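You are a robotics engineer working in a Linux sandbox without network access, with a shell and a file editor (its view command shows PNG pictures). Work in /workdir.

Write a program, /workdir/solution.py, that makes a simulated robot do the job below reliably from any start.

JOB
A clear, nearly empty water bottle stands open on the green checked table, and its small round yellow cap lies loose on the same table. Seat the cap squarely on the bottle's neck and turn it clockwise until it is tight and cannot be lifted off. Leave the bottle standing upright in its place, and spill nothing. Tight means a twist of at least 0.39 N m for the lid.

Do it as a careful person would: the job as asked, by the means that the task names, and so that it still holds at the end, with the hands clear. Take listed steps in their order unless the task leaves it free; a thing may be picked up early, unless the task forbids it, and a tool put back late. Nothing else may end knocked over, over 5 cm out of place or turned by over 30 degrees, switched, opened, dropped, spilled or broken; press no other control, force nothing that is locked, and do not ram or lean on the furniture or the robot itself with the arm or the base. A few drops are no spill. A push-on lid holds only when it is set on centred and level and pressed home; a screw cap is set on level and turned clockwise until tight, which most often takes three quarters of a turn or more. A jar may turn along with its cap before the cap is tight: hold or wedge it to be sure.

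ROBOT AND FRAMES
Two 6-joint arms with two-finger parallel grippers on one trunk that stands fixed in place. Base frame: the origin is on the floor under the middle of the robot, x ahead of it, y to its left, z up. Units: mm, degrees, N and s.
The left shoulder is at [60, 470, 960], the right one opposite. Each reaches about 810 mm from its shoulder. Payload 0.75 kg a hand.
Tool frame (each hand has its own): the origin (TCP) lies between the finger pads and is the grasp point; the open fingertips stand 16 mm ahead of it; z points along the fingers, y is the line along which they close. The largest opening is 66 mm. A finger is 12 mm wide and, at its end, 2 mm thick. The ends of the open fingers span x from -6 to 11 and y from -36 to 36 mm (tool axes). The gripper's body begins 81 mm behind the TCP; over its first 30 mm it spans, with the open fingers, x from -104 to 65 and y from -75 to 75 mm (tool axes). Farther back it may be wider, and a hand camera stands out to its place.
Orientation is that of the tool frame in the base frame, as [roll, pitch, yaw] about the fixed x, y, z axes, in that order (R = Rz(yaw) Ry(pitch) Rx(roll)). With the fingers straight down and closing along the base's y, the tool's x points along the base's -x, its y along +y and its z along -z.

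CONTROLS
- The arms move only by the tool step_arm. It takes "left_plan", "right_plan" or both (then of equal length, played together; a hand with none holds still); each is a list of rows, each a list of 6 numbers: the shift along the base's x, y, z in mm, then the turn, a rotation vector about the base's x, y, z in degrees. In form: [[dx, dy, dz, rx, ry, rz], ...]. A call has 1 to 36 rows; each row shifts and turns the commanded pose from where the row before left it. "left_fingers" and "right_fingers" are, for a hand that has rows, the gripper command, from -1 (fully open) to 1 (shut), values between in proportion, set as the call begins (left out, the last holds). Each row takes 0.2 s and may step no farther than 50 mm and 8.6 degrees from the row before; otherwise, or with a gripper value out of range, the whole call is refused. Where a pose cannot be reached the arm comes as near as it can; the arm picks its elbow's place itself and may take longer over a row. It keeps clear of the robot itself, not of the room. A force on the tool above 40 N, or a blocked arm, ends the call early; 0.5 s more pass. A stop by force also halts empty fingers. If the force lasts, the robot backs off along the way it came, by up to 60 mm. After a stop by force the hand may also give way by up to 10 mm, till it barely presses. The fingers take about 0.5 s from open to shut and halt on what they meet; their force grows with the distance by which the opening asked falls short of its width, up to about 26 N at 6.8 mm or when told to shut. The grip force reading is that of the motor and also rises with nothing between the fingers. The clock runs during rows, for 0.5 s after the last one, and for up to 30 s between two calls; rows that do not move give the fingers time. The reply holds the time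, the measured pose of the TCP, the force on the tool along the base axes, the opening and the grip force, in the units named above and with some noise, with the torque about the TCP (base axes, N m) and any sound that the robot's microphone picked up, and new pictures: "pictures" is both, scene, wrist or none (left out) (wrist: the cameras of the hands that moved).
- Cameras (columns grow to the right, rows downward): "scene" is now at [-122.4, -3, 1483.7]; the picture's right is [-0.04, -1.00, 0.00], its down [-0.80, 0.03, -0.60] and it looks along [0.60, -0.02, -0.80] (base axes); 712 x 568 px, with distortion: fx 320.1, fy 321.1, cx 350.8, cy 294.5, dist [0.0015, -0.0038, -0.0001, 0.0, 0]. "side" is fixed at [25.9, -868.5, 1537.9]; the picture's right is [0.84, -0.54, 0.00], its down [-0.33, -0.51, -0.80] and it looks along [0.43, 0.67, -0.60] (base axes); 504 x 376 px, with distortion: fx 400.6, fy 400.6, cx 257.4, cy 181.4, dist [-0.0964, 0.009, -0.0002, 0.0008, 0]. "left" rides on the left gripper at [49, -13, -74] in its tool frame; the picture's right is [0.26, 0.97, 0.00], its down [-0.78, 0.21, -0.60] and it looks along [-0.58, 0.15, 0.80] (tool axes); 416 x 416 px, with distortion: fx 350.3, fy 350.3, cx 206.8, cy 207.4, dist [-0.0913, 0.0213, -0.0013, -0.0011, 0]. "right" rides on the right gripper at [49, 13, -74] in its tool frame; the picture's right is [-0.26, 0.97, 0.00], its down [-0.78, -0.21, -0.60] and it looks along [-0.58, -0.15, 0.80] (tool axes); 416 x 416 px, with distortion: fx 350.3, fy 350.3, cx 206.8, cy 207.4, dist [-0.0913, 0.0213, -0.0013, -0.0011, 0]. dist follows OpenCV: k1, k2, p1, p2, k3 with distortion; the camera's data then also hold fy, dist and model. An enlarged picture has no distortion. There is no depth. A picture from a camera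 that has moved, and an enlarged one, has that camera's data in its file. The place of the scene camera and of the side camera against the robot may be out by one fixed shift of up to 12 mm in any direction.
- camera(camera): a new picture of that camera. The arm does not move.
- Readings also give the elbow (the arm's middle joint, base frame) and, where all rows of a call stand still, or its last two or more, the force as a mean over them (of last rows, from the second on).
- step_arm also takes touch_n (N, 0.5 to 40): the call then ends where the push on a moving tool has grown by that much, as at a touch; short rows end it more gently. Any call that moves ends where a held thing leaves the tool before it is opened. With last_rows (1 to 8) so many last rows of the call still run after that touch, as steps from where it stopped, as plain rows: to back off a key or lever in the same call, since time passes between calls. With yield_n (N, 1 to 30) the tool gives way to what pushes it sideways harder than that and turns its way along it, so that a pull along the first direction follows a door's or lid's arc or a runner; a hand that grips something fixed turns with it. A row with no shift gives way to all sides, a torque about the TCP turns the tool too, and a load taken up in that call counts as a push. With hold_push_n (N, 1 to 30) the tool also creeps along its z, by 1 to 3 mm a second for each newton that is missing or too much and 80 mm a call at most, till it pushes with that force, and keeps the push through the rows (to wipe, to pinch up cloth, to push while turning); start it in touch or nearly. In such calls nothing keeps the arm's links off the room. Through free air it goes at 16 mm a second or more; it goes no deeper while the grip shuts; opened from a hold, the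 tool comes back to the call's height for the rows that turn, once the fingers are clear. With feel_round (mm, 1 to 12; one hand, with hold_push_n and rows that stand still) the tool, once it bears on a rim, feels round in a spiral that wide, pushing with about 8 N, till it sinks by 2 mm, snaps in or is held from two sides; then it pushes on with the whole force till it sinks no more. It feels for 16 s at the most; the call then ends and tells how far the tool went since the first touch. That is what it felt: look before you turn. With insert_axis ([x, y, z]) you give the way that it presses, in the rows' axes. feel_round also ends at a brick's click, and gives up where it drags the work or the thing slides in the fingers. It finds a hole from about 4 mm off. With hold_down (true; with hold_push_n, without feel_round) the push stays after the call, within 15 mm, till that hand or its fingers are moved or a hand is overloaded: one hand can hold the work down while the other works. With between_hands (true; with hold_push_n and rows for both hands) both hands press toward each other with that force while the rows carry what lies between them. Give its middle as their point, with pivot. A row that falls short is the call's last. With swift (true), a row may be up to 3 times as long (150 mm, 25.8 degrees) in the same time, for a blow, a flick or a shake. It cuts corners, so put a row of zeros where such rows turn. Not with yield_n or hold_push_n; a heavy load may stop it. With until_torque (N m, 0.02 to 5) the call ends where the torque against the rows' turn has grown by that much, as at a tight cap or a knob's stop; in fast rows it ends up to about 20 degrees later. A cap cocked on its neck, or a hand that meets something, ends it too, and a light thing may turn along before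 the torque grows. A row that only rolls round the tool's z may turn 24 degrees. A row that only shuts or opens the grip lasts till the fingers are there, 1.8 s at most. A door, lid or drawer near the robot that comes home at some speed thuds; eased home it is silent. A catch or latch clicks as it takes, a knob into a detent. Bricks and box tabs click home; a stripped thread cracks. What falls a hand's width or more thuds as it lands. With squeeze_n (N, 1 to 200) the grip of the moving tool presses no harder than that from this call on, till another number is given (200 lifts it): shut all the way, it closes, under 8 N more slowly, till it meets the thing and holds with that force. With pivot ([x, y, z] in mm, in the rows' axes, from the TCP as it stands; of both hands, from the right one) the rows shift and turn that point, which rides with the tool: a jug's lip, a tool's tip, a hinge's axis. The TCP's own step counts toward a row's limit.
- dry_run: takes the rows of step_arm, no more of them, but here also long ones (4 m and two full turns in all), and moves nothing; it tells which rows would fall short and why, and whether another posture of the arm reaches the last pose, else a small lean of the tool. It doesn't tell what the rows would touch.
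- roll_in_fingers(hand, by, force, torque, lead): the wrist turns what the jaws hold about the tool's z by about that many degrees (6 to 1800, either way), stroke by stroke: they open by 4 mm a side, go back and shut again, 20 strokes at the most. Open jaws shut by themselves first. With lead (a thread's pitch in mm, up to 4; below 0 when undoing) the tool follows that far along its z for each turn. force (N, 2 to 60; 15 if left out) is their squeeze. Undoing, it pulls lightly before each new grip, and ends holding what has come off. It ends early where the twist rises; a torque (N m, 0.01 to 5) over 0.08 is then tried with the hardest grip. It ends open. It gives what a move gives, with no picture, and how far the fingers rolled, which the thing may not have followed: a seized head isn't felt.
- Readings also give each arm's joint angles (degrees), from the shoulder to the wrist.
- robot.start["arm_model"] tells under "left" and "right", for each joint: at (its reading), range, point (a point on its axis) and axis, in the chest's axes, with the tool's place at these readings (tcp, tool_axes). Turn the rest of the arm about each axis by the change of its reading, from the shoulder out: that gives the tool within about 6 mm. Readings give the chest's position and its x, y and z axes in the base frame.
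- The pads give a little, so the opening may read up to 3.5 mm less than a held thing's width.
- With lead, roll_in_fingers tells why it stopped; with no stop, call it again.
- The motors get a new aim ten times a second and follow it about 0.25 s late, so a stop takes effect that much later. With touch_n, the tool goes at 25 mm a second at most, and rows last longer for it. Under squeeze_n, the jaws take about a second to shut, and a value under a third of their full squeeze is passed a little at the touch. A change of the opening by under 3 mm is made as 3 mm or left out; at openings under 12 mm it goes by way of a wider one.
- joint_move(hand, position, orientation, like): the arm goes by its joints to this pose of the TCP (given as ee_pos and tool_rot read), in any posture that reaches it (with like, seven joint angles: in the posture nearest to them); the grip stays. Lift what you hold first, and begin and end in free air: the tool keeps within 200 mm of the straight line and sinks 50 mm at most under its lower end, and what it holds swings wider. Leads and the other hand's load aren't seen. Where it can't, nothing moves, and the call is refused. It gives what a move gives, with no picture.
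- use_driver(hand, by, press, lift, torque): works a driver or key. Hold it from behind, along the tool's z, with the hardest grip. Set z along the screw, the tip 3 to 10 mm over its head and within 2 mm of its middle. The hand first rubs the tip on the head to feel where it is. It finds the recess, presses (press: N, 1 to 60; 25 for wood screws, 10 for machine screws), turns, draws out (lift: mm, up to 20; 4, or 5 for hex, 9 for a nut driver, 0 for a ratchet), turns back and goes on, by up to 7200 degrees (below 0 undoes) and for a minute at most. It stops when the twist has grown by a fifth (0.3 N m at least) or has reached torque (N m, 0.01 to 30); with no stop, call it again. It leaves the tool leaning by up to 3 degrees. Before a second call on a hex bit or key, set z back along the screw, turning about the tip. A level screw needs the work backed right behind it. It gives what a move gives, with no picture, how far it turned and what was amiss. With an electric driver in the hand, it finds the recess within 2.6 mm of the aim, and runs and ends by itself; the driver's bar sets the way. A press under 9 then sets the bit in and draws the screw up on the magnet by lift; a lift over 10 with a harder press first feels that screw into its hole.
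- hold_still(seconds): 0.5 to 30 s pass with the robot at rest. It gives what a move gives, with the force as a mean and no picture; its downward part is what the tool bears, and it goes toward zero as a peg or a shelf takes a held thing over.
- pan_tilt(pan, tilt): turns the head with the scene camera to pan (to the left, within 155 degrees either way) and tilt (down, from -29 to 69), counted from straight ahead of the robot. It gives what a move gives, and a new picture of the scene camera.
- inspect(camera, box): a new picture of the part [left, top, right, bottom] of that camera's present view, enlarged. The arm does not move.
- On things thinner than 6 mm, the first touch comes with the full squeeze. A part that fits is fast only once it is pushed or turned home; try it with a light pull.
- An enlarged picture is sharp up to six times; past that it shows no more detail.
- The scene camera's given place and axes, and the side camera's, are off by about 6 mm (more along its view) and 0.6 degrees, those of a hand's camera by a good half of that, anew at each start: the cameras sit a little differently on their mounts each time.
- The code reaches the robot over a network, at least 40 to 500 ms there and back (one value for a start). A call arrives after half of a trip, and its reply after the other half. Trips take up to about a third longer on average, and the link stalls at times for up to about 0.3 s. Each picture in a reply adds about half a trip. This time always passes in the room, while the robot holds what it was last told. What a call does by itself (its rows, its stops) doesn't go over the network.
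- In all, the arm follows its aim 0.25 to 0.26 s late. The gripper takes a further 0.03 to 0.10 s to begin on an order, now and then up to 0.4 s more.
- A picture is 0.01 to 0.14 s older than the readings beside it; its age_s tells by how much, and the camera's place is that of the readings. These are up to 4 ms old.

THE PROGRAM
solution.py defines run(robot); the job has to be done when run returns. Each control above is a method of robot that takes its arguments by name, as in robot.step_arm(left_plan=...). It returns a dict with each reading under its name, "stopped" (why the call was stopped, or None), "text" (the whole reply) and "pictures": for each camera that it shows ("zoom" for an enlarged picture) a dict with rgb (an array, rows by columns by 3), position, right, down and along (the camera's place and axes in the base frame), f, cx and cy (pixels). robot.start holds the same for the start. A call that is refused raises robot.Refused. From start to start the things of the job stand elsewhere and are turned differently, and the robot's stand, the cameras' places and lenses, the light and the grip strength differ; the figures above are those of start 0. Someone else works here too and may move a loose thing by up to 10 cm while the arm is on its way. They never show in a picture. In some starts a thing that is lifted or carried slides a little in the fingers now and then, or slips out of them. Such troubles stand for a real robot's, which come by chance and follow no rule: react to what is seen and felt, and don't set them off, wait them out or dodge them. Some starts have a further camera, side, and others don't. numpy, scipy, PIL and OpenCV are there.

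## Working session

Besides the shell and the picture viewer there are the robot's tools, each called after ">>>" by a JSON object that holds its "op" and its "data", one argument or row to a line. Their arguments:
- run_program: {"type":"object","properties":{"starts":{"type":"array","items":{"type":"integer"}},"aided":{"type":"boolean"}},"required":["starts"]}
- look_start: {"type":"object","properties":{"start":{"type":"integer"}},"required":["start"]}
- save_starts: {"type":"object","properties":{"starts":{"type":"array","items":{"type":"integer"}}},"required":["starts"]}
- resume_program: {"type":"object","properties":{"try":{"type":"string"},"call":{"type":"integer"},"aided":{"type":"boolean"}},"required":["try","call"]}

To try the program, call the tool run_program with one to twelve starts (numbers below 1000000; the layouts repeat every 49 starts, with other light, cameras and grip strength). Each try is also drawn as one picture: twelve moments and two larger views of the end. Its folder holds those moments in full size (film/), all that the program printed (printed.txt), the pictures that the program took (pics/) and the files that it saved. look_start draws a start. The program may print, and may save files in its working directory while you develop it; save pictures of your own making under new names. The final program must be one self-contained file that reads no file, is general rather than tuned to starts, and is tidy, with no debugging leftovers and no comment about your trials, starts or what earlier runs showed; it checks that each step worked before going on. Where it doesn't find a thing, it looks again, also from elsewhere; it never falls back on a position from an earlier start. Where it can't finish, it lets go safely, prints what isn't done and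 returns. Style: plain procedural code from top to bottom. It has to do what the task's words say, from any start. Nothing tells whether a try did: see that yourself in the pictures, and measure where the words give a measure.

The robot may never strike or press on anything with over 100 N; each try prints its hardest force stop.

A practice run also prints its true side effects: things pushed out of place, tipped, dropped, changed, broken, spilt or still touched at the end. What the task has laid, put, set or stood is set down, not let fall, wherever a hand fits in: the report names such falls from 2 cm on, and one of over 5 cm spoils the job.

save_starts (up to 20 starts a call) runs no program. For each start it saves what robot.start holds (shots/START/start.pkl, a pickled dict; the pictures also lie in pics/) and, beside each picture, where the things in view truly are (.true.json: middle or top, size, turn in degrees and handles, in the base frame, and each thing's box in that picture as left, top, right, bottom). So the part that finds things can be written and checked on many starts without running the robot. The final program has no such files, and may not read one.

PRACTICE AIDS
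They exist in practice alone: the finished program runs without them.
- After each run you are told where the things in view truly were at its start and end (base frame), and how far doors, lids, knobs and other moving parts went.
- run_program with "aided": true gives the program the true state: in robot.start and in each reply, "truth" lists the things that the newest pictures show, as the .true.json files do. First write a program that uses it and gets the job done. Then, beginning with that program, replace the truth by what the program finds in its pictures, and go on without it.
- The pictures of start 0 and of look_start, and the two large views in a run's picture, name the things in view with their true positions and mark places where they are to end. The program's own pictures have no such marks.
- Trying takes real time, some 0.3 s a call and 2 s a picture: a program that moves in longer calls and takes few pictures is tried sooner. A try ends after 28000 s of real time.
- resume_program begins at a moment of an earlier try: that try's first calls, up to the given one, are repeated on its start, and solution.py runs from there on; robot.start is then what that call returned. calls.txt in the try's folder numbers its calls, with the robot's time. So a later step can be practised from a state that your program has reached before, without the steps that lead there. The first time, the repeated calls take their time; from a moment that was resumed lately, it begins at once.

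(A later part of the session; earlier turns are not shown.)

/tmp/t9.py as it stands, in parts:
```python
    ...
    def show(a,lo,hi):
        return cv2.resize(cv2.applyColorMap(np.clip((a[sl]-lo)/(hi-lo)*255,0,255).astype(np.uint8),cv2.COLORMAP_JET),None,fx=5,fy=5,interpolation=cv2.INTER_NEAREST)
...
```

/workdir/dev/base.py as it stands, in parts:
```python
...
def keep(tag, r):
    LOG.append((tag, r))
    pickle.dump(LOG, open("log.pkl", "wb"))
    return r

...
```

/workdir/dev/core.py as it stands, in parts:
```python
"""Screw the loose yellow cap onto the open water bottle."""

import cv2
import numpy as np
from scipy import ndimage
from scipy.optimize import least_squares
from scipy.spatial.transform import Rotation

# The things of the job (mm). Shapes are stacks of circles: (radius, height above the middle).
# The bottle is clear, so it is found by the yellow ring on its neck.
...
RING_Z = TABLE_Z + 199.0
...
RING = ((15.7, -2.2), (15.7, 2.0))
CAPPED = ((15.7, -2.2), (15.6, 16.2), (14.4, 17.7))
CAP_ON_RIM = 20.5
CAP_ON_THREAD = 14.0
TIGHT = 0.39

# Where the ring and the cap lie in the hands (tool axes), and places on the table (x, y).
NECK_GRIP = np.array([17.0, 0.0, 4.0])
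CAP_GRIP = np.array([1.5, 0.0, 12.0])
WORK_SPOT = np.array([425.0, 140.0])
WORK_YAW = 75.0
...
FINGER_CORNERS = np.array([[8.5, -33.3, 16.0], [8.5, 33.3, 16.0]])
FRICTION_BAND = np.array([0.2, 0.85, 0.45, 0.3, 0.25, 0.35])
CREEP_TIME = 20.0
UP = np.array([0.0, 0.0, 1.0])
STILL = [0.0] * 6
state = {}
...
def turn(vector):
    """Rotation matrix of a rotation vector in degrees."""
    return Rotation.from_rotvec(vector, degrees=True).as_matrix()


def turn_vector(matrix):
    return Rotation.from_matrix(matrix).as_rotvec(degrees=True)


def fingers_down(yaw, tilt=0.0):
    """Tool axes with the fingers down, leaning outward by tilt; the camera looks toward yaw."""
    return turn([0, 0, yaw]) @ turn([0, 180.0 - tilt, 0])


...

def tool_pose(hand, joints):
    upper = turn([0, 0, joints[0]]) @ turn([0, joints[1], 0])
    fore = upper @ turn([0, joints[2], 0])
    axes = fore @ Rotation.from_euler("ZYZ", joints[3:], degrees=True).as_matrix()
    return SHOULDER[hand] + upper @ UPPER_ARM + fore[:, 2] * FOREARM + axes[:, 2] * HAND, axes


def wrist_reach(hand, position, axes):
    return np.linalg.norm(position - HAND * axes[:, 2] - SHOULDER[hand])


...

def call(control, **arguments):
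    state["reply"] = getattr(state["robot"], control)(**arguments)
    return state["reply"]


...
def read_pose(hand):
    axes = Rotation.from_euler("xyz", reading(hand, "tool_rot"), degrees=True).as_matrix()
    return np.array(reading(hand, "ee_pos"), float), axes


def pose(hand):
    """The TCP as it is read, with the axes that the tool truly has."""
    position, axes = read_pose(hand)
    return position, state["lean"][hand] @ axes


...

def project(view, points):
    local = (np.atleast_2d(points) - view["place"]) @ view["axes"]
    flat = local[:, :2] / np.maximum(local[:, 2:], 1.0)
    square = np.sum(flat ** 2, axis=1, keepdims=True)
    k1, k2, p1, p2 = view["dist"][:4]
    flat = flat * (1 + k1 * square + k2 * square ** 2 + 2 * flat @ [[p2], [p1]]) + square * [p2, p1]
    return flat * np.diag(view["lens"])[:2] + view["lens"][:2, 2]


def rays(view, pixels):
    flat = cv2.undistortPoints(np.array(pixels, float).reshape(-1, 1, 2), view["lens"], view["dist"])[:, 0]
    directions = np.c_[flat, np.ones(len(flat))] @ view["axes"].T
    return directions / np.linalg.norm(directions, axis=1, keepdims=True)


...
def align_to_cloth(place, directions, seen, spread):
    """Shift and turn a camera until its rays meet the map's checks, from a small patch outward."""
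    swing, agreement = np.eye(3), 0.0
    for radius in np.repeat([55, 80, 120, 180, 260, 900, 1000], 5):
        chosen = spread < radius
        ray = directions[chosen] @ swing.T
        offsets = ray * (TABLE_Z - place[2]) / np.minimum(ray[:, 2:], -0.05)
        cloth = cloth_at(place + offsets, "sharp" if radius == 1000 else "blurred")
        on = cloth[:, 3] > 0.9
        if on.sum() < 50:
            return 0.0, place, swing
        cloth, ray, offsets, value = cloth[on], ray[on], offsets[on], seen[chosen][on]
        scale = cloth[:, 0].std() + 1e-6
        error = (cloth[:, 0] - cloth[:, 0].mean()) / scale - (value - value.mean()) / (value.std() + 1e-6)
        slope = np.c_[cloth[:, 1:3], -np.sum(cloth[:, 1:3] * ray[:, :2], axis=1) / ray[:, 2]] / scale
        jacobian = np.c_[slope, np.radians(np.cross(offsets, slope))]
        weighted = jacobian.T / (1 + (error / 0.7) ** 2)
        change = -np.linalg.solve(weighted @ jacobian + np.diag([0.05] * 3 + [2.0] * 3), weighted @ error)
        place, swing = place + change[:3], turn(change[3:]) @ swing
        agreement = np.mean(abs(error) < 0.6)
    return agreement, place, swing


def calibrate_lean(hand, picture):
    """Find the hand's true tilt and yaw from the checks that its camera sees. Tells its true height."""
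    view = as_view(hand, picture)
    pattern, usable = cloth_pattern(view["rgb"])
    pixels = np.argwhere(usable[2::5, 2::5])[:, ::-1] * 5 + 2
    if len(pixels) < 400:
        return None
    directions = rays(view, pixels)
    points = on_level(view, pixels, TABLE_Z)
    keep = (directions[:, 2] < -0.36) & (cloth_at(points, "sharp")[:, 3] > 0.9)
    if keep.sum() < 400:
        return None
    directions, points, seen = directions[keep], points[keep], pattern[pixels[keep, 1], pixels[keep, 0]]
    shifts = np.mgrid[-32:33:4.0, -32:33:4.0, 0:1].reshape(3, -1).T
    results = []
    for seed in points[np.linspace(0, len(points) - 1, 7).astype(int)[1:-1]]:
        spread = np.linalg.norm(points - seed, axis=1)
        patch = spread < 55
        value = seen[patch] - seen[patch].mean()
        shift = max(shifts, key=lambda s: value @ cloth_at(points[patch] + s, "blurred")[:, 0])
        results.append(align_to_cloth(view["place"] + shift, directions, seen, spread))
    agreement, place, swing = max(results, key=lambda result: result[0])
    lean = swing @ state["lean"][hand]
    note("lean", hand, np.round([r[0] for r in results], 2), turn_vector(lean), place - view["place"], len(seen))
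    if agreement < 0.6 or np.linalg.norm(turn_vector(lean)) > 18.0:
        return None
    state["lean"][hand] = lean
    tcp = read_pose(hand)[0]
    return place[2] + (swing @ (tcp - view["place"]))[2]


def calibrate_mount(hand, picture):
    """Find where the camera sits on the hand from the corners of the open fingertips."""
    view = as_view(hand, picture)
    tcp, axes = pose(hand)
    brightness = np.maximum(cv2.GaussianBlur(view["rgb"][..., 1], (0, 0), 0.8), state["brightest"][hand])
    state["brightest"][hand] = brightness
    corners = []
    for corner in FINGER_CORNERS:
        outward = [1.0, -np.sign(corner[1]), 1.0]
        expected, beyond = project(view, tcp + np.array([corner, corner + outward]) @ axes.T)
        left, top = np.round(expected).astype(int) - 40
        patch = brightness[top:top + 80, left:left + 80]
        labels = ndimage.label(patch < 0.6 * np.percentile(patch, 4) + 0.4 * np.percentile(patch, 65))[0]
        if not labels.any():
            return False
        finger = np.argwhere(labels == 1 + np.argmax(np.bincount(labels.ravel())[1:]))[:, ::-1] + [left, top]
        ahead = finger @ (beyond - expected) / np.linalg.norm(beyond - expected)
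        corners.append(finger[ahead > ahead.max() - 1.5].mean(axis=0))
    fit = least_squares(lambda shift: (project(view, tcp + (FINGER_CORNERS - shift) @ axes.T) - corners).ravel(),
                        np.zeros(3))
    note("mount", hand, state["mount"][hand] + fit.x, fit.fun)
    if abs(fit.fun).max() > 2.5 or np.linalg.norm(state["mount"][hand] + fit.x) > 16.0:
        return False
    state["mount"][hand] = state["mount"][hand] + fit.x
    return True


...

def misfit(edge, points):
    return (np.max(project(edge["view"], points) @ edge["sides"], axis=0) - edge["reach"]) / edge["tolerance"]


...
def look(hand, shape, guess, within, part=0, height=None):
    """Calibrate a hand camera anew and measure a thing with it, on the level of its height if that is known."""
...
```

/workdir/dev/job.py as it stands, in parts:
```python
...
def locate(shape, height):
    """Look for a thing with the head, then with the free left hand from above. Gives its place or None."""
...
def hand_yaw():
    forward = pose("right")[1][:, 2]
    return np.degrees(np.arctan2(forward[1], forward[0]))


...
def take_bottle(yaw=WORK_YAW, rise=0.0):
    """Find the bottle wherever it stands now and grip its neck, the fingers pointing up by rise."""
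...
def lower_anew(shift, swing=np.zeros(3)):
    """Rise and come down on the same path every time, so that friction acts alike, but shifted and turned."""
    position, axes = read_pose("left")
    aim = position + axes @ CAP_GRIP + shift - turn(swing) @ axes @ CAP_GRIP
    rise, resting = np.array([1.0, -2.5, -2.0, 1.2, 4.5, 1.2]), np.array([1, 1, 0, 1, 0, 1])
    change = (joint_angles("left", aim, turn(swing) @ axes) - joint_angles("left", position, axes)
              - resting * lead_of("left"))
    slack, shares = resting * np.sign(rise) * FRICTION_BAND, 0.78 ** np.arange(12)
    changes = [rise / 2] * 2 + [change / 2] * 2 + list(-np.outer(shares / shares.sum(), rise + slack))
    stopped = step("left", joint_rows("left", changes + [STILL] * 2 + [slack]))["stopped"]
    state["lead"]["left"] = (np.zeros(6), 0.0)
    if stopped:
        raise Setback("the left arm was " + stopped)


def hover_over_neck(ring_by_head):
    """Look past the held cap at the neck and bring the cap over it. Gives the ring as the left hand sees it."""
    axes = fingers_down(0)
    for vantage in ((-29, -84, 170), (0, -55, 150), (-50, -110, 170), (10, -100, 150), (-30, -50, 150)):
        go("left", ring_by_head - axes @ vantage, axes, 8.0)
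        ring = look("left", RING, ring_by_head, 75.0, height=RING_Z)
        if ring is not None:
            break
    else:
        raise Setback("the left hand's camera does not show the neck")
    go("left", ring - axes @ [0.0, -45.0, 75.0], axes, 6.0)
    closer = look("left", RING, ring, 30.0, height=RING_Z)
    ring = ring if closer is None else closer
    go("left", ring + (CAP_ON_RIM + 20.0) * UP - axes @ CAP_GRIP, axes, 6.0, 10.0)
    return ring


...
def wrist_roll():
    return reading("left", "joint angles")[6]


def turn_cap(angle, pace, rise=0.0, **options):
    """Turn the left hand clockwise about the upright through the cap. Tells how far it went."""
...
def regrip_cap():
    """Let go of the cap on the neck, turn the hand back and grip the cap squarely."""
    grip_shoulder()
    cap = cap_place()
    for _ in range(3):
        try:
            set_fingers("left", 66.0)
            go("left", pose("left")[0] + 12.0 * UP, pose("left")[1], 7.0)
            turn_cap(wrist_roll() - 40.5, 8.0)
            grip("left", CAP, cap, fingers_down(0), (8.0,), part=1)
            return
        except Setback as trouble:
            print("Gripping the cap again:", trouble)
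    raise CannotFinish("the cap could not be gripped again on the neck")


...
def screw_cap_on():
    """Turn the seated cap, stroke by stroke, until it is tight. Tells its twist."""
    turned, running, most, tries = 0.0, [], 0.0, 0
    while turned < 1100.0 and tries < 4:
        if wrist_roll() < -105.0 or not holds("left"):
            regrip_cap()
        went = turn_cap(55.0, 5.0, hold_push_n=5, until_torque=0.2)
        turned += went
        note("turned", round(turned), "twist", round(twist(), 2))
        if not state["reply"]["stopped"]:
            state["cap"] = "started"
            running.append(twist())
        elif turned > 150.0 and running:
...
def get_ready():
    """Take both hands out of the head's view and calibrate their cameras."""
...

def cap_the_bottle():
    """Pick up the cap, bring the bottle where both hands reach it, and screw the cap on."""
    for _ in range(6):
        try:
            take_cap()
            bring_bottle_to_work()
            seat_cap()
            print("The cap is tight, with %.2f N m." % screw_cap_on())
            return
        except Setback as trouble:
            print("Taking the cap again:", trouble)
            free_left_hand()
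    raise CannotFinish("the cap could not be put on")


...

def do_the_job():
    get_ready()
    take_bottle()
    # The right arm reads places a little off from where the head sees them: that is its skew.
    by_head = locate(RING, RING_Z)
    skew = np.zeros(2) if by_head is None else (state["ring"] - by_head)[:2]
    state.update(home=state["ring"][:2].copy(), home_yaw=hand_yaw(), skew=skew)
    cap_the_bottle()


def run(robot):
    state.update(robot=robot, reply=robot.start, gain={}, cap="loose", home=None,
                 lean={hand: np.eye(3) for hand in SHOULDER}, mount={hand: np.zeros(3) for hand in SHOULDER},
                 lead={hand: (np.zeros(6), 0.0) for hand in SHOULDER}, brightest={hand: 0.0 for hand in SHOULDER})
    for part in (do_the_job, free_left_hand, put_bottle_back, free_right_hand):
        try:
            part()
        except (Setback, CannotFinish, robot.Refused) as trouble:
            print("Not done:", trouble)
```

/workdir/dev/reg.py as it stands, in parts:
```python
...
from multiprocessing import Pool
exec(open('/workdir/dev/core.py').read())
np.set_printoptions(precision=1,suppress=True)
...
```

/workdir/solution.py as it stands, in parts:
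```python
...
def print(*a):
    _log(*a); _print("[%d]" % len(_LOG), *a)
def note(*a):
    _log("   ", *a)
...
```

View /workdir/runs/035_start1383/film.png

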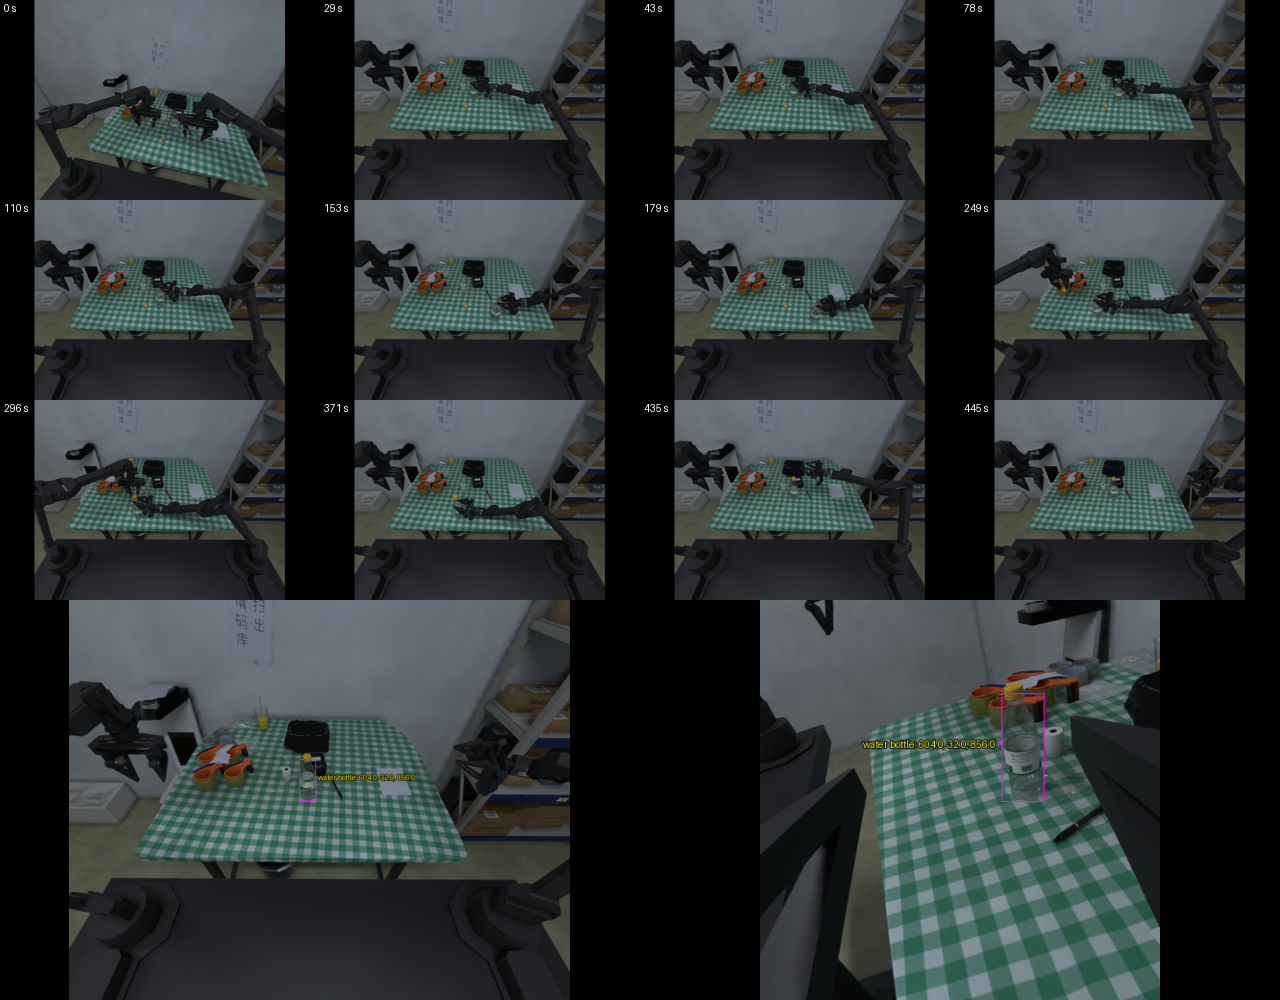

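```bash
cd /workdir && python3 dev/sum.py 035 2>&1 | cut -c1-260 | head -40; ls runs/035_start1383 runs/035_start1383/film
```

```text
035_start1063 grip [31.8, 31.7] skew [-19.   7.] tilt 0 lift 0  
    (-1.2,2.5,31,t3,s0.7) (-3.0,3.5,28,t1,s0.9) (0.6,0.2,25,t1,s0.9) (0.7,1.4,24,t0,s0.8) (-0.3,1.2,25,t0,s0.9) S1.8 T55 T110 T165 T221 T257 -.03 .49 .45 .58 P12/12/0
035_start1107 grip [29.6, 29.7] skew [ 36. -20.] tilt 0 lift 0  
    (-1.8,0.6,24,t-0,s0.8) (-0.8,1.5,26,t-0,s0.8) (-0.8,1.1,26,t-0,s0.9) S2.7 S-0.2 T56 T110 T165 T220 T256 -.01 .45 .43 .46 .43 .54 .57 P12/12/-0
035_start1135 grip [33.8, 33.7] skew [10. -5.] tilt 0 lift 0  
    (0.6,1.8,30,t0,s0.7) (-0.0,1.8,27,t-0,s0.8) (-0.6,1.8,24,t0,s0.8) (0.5,0.5,25,t-0,s0.8) (-0.6,0.5,25,t-0,s0.8) S-0.2 T55 T110 T165 T220 T257 .07 .4 .42 .44 .48 .48 .58 P15/13/2
035_start1186 grip [33.5, 33.7] skew [-9.  2.] tilt 0 lift 0  
    (-1.6,3.0,30,t1,s0.7) (-1.6,3.9,24,t1,s0.8) (-0.6,1.6,24,t0,s0.7) (-0.8,0.7,24,t0,s0.8) S1.9 T55 T110 T165 T220 T256 -.08 .43 .47 .52 .61 P14/9/3
035_start1230 grip [33.5, 34.0] skew [23. -2.] tilt 0 lift 0  
    (-0.3,1.1,29,t1,s0.8) (-0.3,2.2,24,t1,s0.8) (-0.1,1.0,25,t1,s0.8) S0.1 T55 T110 T164 T219 T253 .08 .45 .49 .46 .56 .61 P13/13/0
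035_start1306 grip [33.6, 33.5] skew [  9. -11.] tilt 0 lift 0  
    (-0.3,4.8,30,t1,s0.7) (-0.8,4.2,25,t0,s0.8) (0.2,1.8,23,t0,s0.8) (-0.7,1.5,25,t0,s0.8) S1.0 T55 T110 T165 T220 T255 .07 .43 .43 .5 .52 .48 .5 .52 .62 P12/12/-0
035_start1363 grip [32.7, 32.7] skew [-15.  16.] tilt 0 lift 0  
    (-4.5,0.3,29,t-0,s1.0) (-4.6,0.3,25,t-0,s1.0) (-0.8,0.6,24,t1,s0.8) S0.5 T56 T110 T165 T220 T258 .01 .43 .55 .6 P12/12/0
035_start1383 grip [33.8, 33.7] skew [-24.  11.] tilt 0 lift 0  
    (-0.0,2.4,20,t-0,s0.7) (-0.2,1.1,24,t-0,s0.7) S-0.0 T56 T110 T164 T220 T254 .28 .44 .39 .45 .47 .51 .56 .58 P14/13/-0
035_start1446 grip [33.7, 33.8] skew [ -9. -16.] tilt 0 lift 0  
    (1.0,2.3,28,t-0,s0.8) (-0.8,0.8,24,t-0,s0.8) S2.6 S-0.5 T55 T111 T165 T220 T256 -.04 .27 .43 .54 .46 .51 .55 .62 P11/10/0
035_start1473 grip [33.7, 33.8] skew [-15.  -9.] tilt 0 lift 0  
    (-3.4,2.5,30,t1,s0.7) (-1.9,2.6,25,t0,s0.8) (-1.2,1.6,24,t0,s0.9) (-1.3,2.0,24,t1,s0.8) (0.0,0.5,24,t0,s0.9) S0.1 T55 T110 T165 T220 T256 -.02 .4 .47 .51 .58 P13/14/-0
035_start1566 grip [33.9, 33.7] skew [-8. 14.] tilt 0 lift 0  
    (-2.3,3.0,30,t0,s0.8) (-3.1,1.6,22,t0,s0.9) (-1.5,1.1,27,t-0,s0.8) (-0.6,1.6,25,t-0,s0.8) (-0.3,0.6,24,t-0,s0.8) S-0.2 T55 T110 T165 T220 T256 -.01 .45 .42 .34 .44 .52 .52 .59 P13/13/1
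035_start999 grip [33.7, 33.9] skew [-20.  13.] tilt 0 lift 0  
    (-0.8,1.6,28,t0,s0.8) (-0.7,1.6,26,t0,s0.8) (-0.6,0.5,25,t0,s0.9) S-0.2 T55 T110 T165 T220 T255 .02 .46 .51 .52 .45 .39 .32 .33 P13/13/0
runs/035_start1383:
calls.txt
film
film.png
full.txt
log.pkl
pics
printed.txt
solution.py

runs/035_start1383/film:
00_0s.png
01_29s.png
02_43s.png
03_78s.png
04_110s.png
05_153s.png
06_179s.png
07_249s.png
08_296s.png
09_371s.png
10_435s.png
11_445s.png
```

```bash
cd /workdir && cp dev/core.py dev/core_v3.py && cp dev/job.py dev/job_v3.py && python3 - <<'E'
def edit(path, pairs):
    s=open(path).read()
    for a,b in pairs:
        assert s.count(a)==1,(s.count(a),a)
        s=s.replace(a,b)
    open(path,'w').write(s)

edit('dev/core.py',[
('"""Screw the loose yellow cap onto the open water bottle."""',
'''"""Screw the loose yellow cap onto the open water bottle.

The right hand takes the bottle by its neck and stands it where both hands reach it. The left hand picks
up the cap, centres it over the neck by sight, and turns it until its wrist feels that it is tight, while
the right hand holds the bottle. Then the bottle is stood back in its place.

The arms read their hands' poses only roughly, so each hand's camera is calibrated against the checks of
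the table cloth, and every grip is steered by what that camera sees.
"""'''),
('''CAP_ON_RIM = 20.5
CAP_ON_THREAD = 14.0
TIGHT = 0.39
''','''# The cap's height over the ring when it lies on the rim and on the thread, and its least twist (N m).
CAP_ON_RIM = 20.5
CAP_ON_THREAD = 14.0
TIGHT = 0.39
'''),
('''# Where the ring and the cap lie in the hands (tool axes), and places on the table (x, y).
NECK_GRIP = np.array([17.0, 0.0, 4.0])
CAP_GRIP = np.array([1.5, 0.0, 12.0])
WORK_SPOT''','''# Where the ring and the cap lie in the hands (tool axes).
NECK_GRIP = np.array([17.0, 0.0, 4.0])
CAP_GRIP = np.array([1.5, 0.0, 12.0])
# Places on the near strip of the table that suit the arms: for capping, for the waiting bottle and for the cap.
WORK_SPOT'''),
('''FRICTION_BAND = np.array([0.2, 0.85, 0.45, 0.3, 0.25, 0.35])
CREEP_TIME = 20.0
''','''# The left wrist's roll where a stroke of turning begins, and past which no further one is begun.
STROKE_START, STROKE_END = 40.5, -105.0
# How far each joint trails its aim through friction, and in how many seconds it creeps up to it at rest.
FRICTION_BAND = np.array([0.2, 0.85, 0.45, 0.3, 0.25, 0.35])
CREEP_TIME = 20.0

'''),
('''    """Find the hand's true tilt and yaw from the checks that its camera sees. Tells its true height."""''',
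 '''    """Find the hand's true tilt and yaw from the checks that its camera sees. A poor match changes nothing."""'''),
('''    if len(pixels) < 400:
        return None
''','''    if len(pixels) < 400:
        return
'''),
('''    if keep.sum() < 400:
        return None
''','''    if keep.sum() < 400:
        return
'''),
('''    agreement, place, swing = max(results, key=lambda result: result[0])
    lean = swing @ state["lean"][hand]
    note("lean", hand, np.round([r[0] for r in results], 2), turn_vector(lean), place - view["place"], len(seen))
    if agreement < 0.6 or np.linalg.norm(turn_vector(lean)) > 18.0:
        return None
    state["lean"][hand] = lean
    tcp = read_pose(hand)[0]
    return place[2] + (swing @ (tcp - view["place"]))[2]
''','''    agreement, swing = max(results, key=lambda result: result[0])
    lean = swing @ state["lean"][hand]
    note("lean", hand, np.round([r[0] for r in results], 2), turn_vector(lean), len(seen))
    if agreement >= 0.6 and np.linalg.norm(turn_vector(lean)) <= 18.0:
        state["lean"][hand] = lean
'''),
('''    """Shift and turn a camera until its rays meet the map's checks, from a small patch outward."""''',
 '''    """Fit a camera's rays to the map's checks, from a small patch outward. Gives the match and the turn."""'''),
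('            return 0.0, place, swing\n','            return 0.0, swing\n'),
('    return agreement, place, swing\n','    return agreement, swing\n'),
('''    """Find where the camera sits on the hand from the corners of the open fingertips."""''',
 '''    """Find where the camera sits on the hand from the open fingertips' corners. A poor fit changes nothing."""'''),
('''        if not labels.any():
            return False
''','''        if not labels.any():
            return
'''),
('''    if abs(fit.fun).max() > 2.5 or np.linalg.norm(state["mount"][hand] + fit.x) > 16.0:
        return False
    state["mount"][hand] = state["mount"][hand] + fit.x
    return True
''','''    if abs(fit.fun).max() <= 2.5 and np.linalg.norm(state["mount"][hand] + fit.x) <= 16.0:
        state["mount"][hand] = state["mount"][hand] + fit.x
'''),
('''def tool_pose(hand, joints):
''','''def tool_pose(hand, joints):
    """The TCP and the tool's axes at these six joint angles."""
'''),
('''def wrist_reach(hand, position, axes):
''','''def wrist_reach(hand, position, axes):
    """How far the wrist is from the shoulder in this tool pose."""
'''),
('''def call(control, **arguments):
''','''def call(control, **arguments):
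    """Use one of the robot's controls and keep its readings."""
'''),
('''def project(view, points):
''','''def project(view, points):
    """The pixels at which these points show."""
'''),
('''def rays(view, pixels):
''','''def rays(view, pixels):
    """The directions in which these pixels look."""
'''),
('''def misfit(edge, points):
''','''def misfit(edge, points):
    """How far the outline of these points lies beyond a seen one, in tolerances."""
'''),
])

edit('dev/job.py',[
('''    rise, resting = np.array([1.0, -2.5, -2.0, 1.2, 4.5, 1.2]), np.array([1, 1, 0, 1, 0, 1])
''','''    # Every joint takes part in the rise. Those that are to rest have their lead taken off at the end.
    rise, resting = np.array([1.0, -2.5, -2.0, 1.2, 4.5, 1.2]), np.array([1, 1, 0, 1, 0, 1])
'''),
('''    axes = fingers_down(0)
    for vantage in''','''    axes = fingers_down(0)
    # A vantage is a place for the ring, in the tool's axes, that neither the cap nor the fingers hide.
    for vantage in'''),
('turn_cap(wrist_roll() - 40.5, 8.0)','turn_cap(wrist_roll() - STROKE_START, 8.0)'),
('if wrist_roll() < -105.0 or','if wrist_roll() < STROKE_END or'),
('''def do_the_job():
    get_ready()
    take_bottle()
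    # The right arm reads places a little off from where the head sees them: that is its skew.
    by_head = locate(RING, RING_Z)
    skew = np.zeros(2) if by_head is None else (state["ring"] - by_head)[:2]
    state.update(home=state["ring"][:2].copy(), home_yaw=hand_yaw(), skew=skew)
    cap_the_bottle()


''',''),
('''def cap_the_bottle():
    """Pick up the cap, bring the bottle where both hands reach it, and screw the cap on."""
    for _ in range(6):
''','''def note_bottle_home():
    """Keep in mind where the gripped bottle stands, and the skew: how far the right arm and the head differ."""
    by_head = locate(RING, RING_Z)
    skew = np.zeros(2) if by_head is None else (state["ring"] - by_head)[:2]
    state.update(home=state["ring"][:2].copy(), home_yaw=hand_yaw(), skew=skew)


def cap_the_bottle():
    """Take the bottle and the cap, bring them where both hands reach, and screw the cap on."""
    get_ready()
    take_bottle()
    note_bottle_home()
    for _ in range(6):
'''.replace('note_bottle_home','remember_home')),
('''    for part in (do_the_job, free_left_hand, put_bottle_back, free_right_hand):
        try:
            part()
        except (Setback, CannotFinish, robot.Refused) as trouble:
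            print("Not done:", trouble)
''','''    # Whatever goes wrong in one part, the later ones still put things down and take the hands away.
    for part, purpose in ((cap_the_bottle, "screwing the cap on tight"),
                          (free_left_hand, "taking the left hand away"),
                          (put_bottle_back, "standing the bottle back in its place"),
                          (free_right_hand, "taking the right hand away")):
        try:
            part()
        except Exception as trouble:
            print("Not done: %s, as %s." % (purpose, trouble))
'''),
])
E
cat > final.sh <<'E'
#!/bin/sh
cd /workdir; cat dev/core.py dev/job.py | grep -v '^ *note(' > solution.py; python3 -m py_compile solution.py
E
chmod +x final.sh && ./final.sh && wc -l solution.py && awk 'length>120{print FILENAME":"NR": "length}' solution.py; grep -n "note\|truth\|open(" solution.py; python3 -m pyflakes solution.py 2>&1 | head; python3 - <<'E'
import ast,re
src=open('/workdir/solution.py').read(); t=ast.parse(src)
names=[n.name for n in t.body if isinstance(n,(ast.FunctionDef,ast.ClassDef))]
for n in t.body:
    if isinstance(n,ast.Assign):
        for x in ast.walk(n.targets[0]):
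            if isinstance(x,ast.Name): names.append(x.id)
used=[x.id for x in ast.walk(t) if isinstance(x,ast.Name) and isinstance(x.ctx,ast.Load)]
print('unused top:',[n for n in names if n not in used])
import builtins
for f in t.body:
    if isinstance(f,ast.FunctionDef):
        st={x.id for x in ast.walk(f) if isinstance(x,ast.Name) and isinstance(x.ctx,ast.Store)}|{a.arg for x in ast.walk(f) if isinstance(x,ast.arguments) for a in x.args+([x.kwarg] if x.kwarg else [])}|{x.name for x in ast.walk(f) if isinstance(x,(ast.ExceptHandler,ast.FunctionDef)) and x.name and x is not f}
        ld={x.id for x in ast.walk(f) if isinstance(x,ast.Name) and isinstance(x.ctx,ast.Load)}
        if st-ld-{'_'}: print(f.name,'unused',st-ld-{'_'})
        u=ld-st-set(names)-set(dir(builtins))-{'np','cv2','ndimage','least_squares','Rotation'}
        if u: print(f.name,'undefined',u)
E
```

```text
1062 solution.py
python3.13: No module named pyflakes
unused top: ['run']
```

```bash
cd /workdir && python3 - <<'E'
import random
random.seed(7)
lay=list(range(49)); random.shuffle(lay)
st=[l+49*random.randrange(200,20000) for l in lay]
for i in range(0,49,12): print(st[i:i+12])
E
md5sum solution.py
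```

```text
[607722, 166250, 889266, 110608, 915967, 105544, 340463, 806850, 863560, 696367, 514202, 757375]
[949992, 737409, 590352, 491118, 408679, 298422, 401723, 141257, 932124, 491884, 853089, 804757]
[561333, 730461, 472116, 127338, 199349, 831810, 681156, 274688, 559018, 253847, 794883, 686884]
[72729, 134439, 905907, 929861, 513543, 555911, 572060, 964128, 807278, 940939, 742277, 120206]
[160054]
022013e5d0103e09bc44fa4bfc9c9259  solution.py
```

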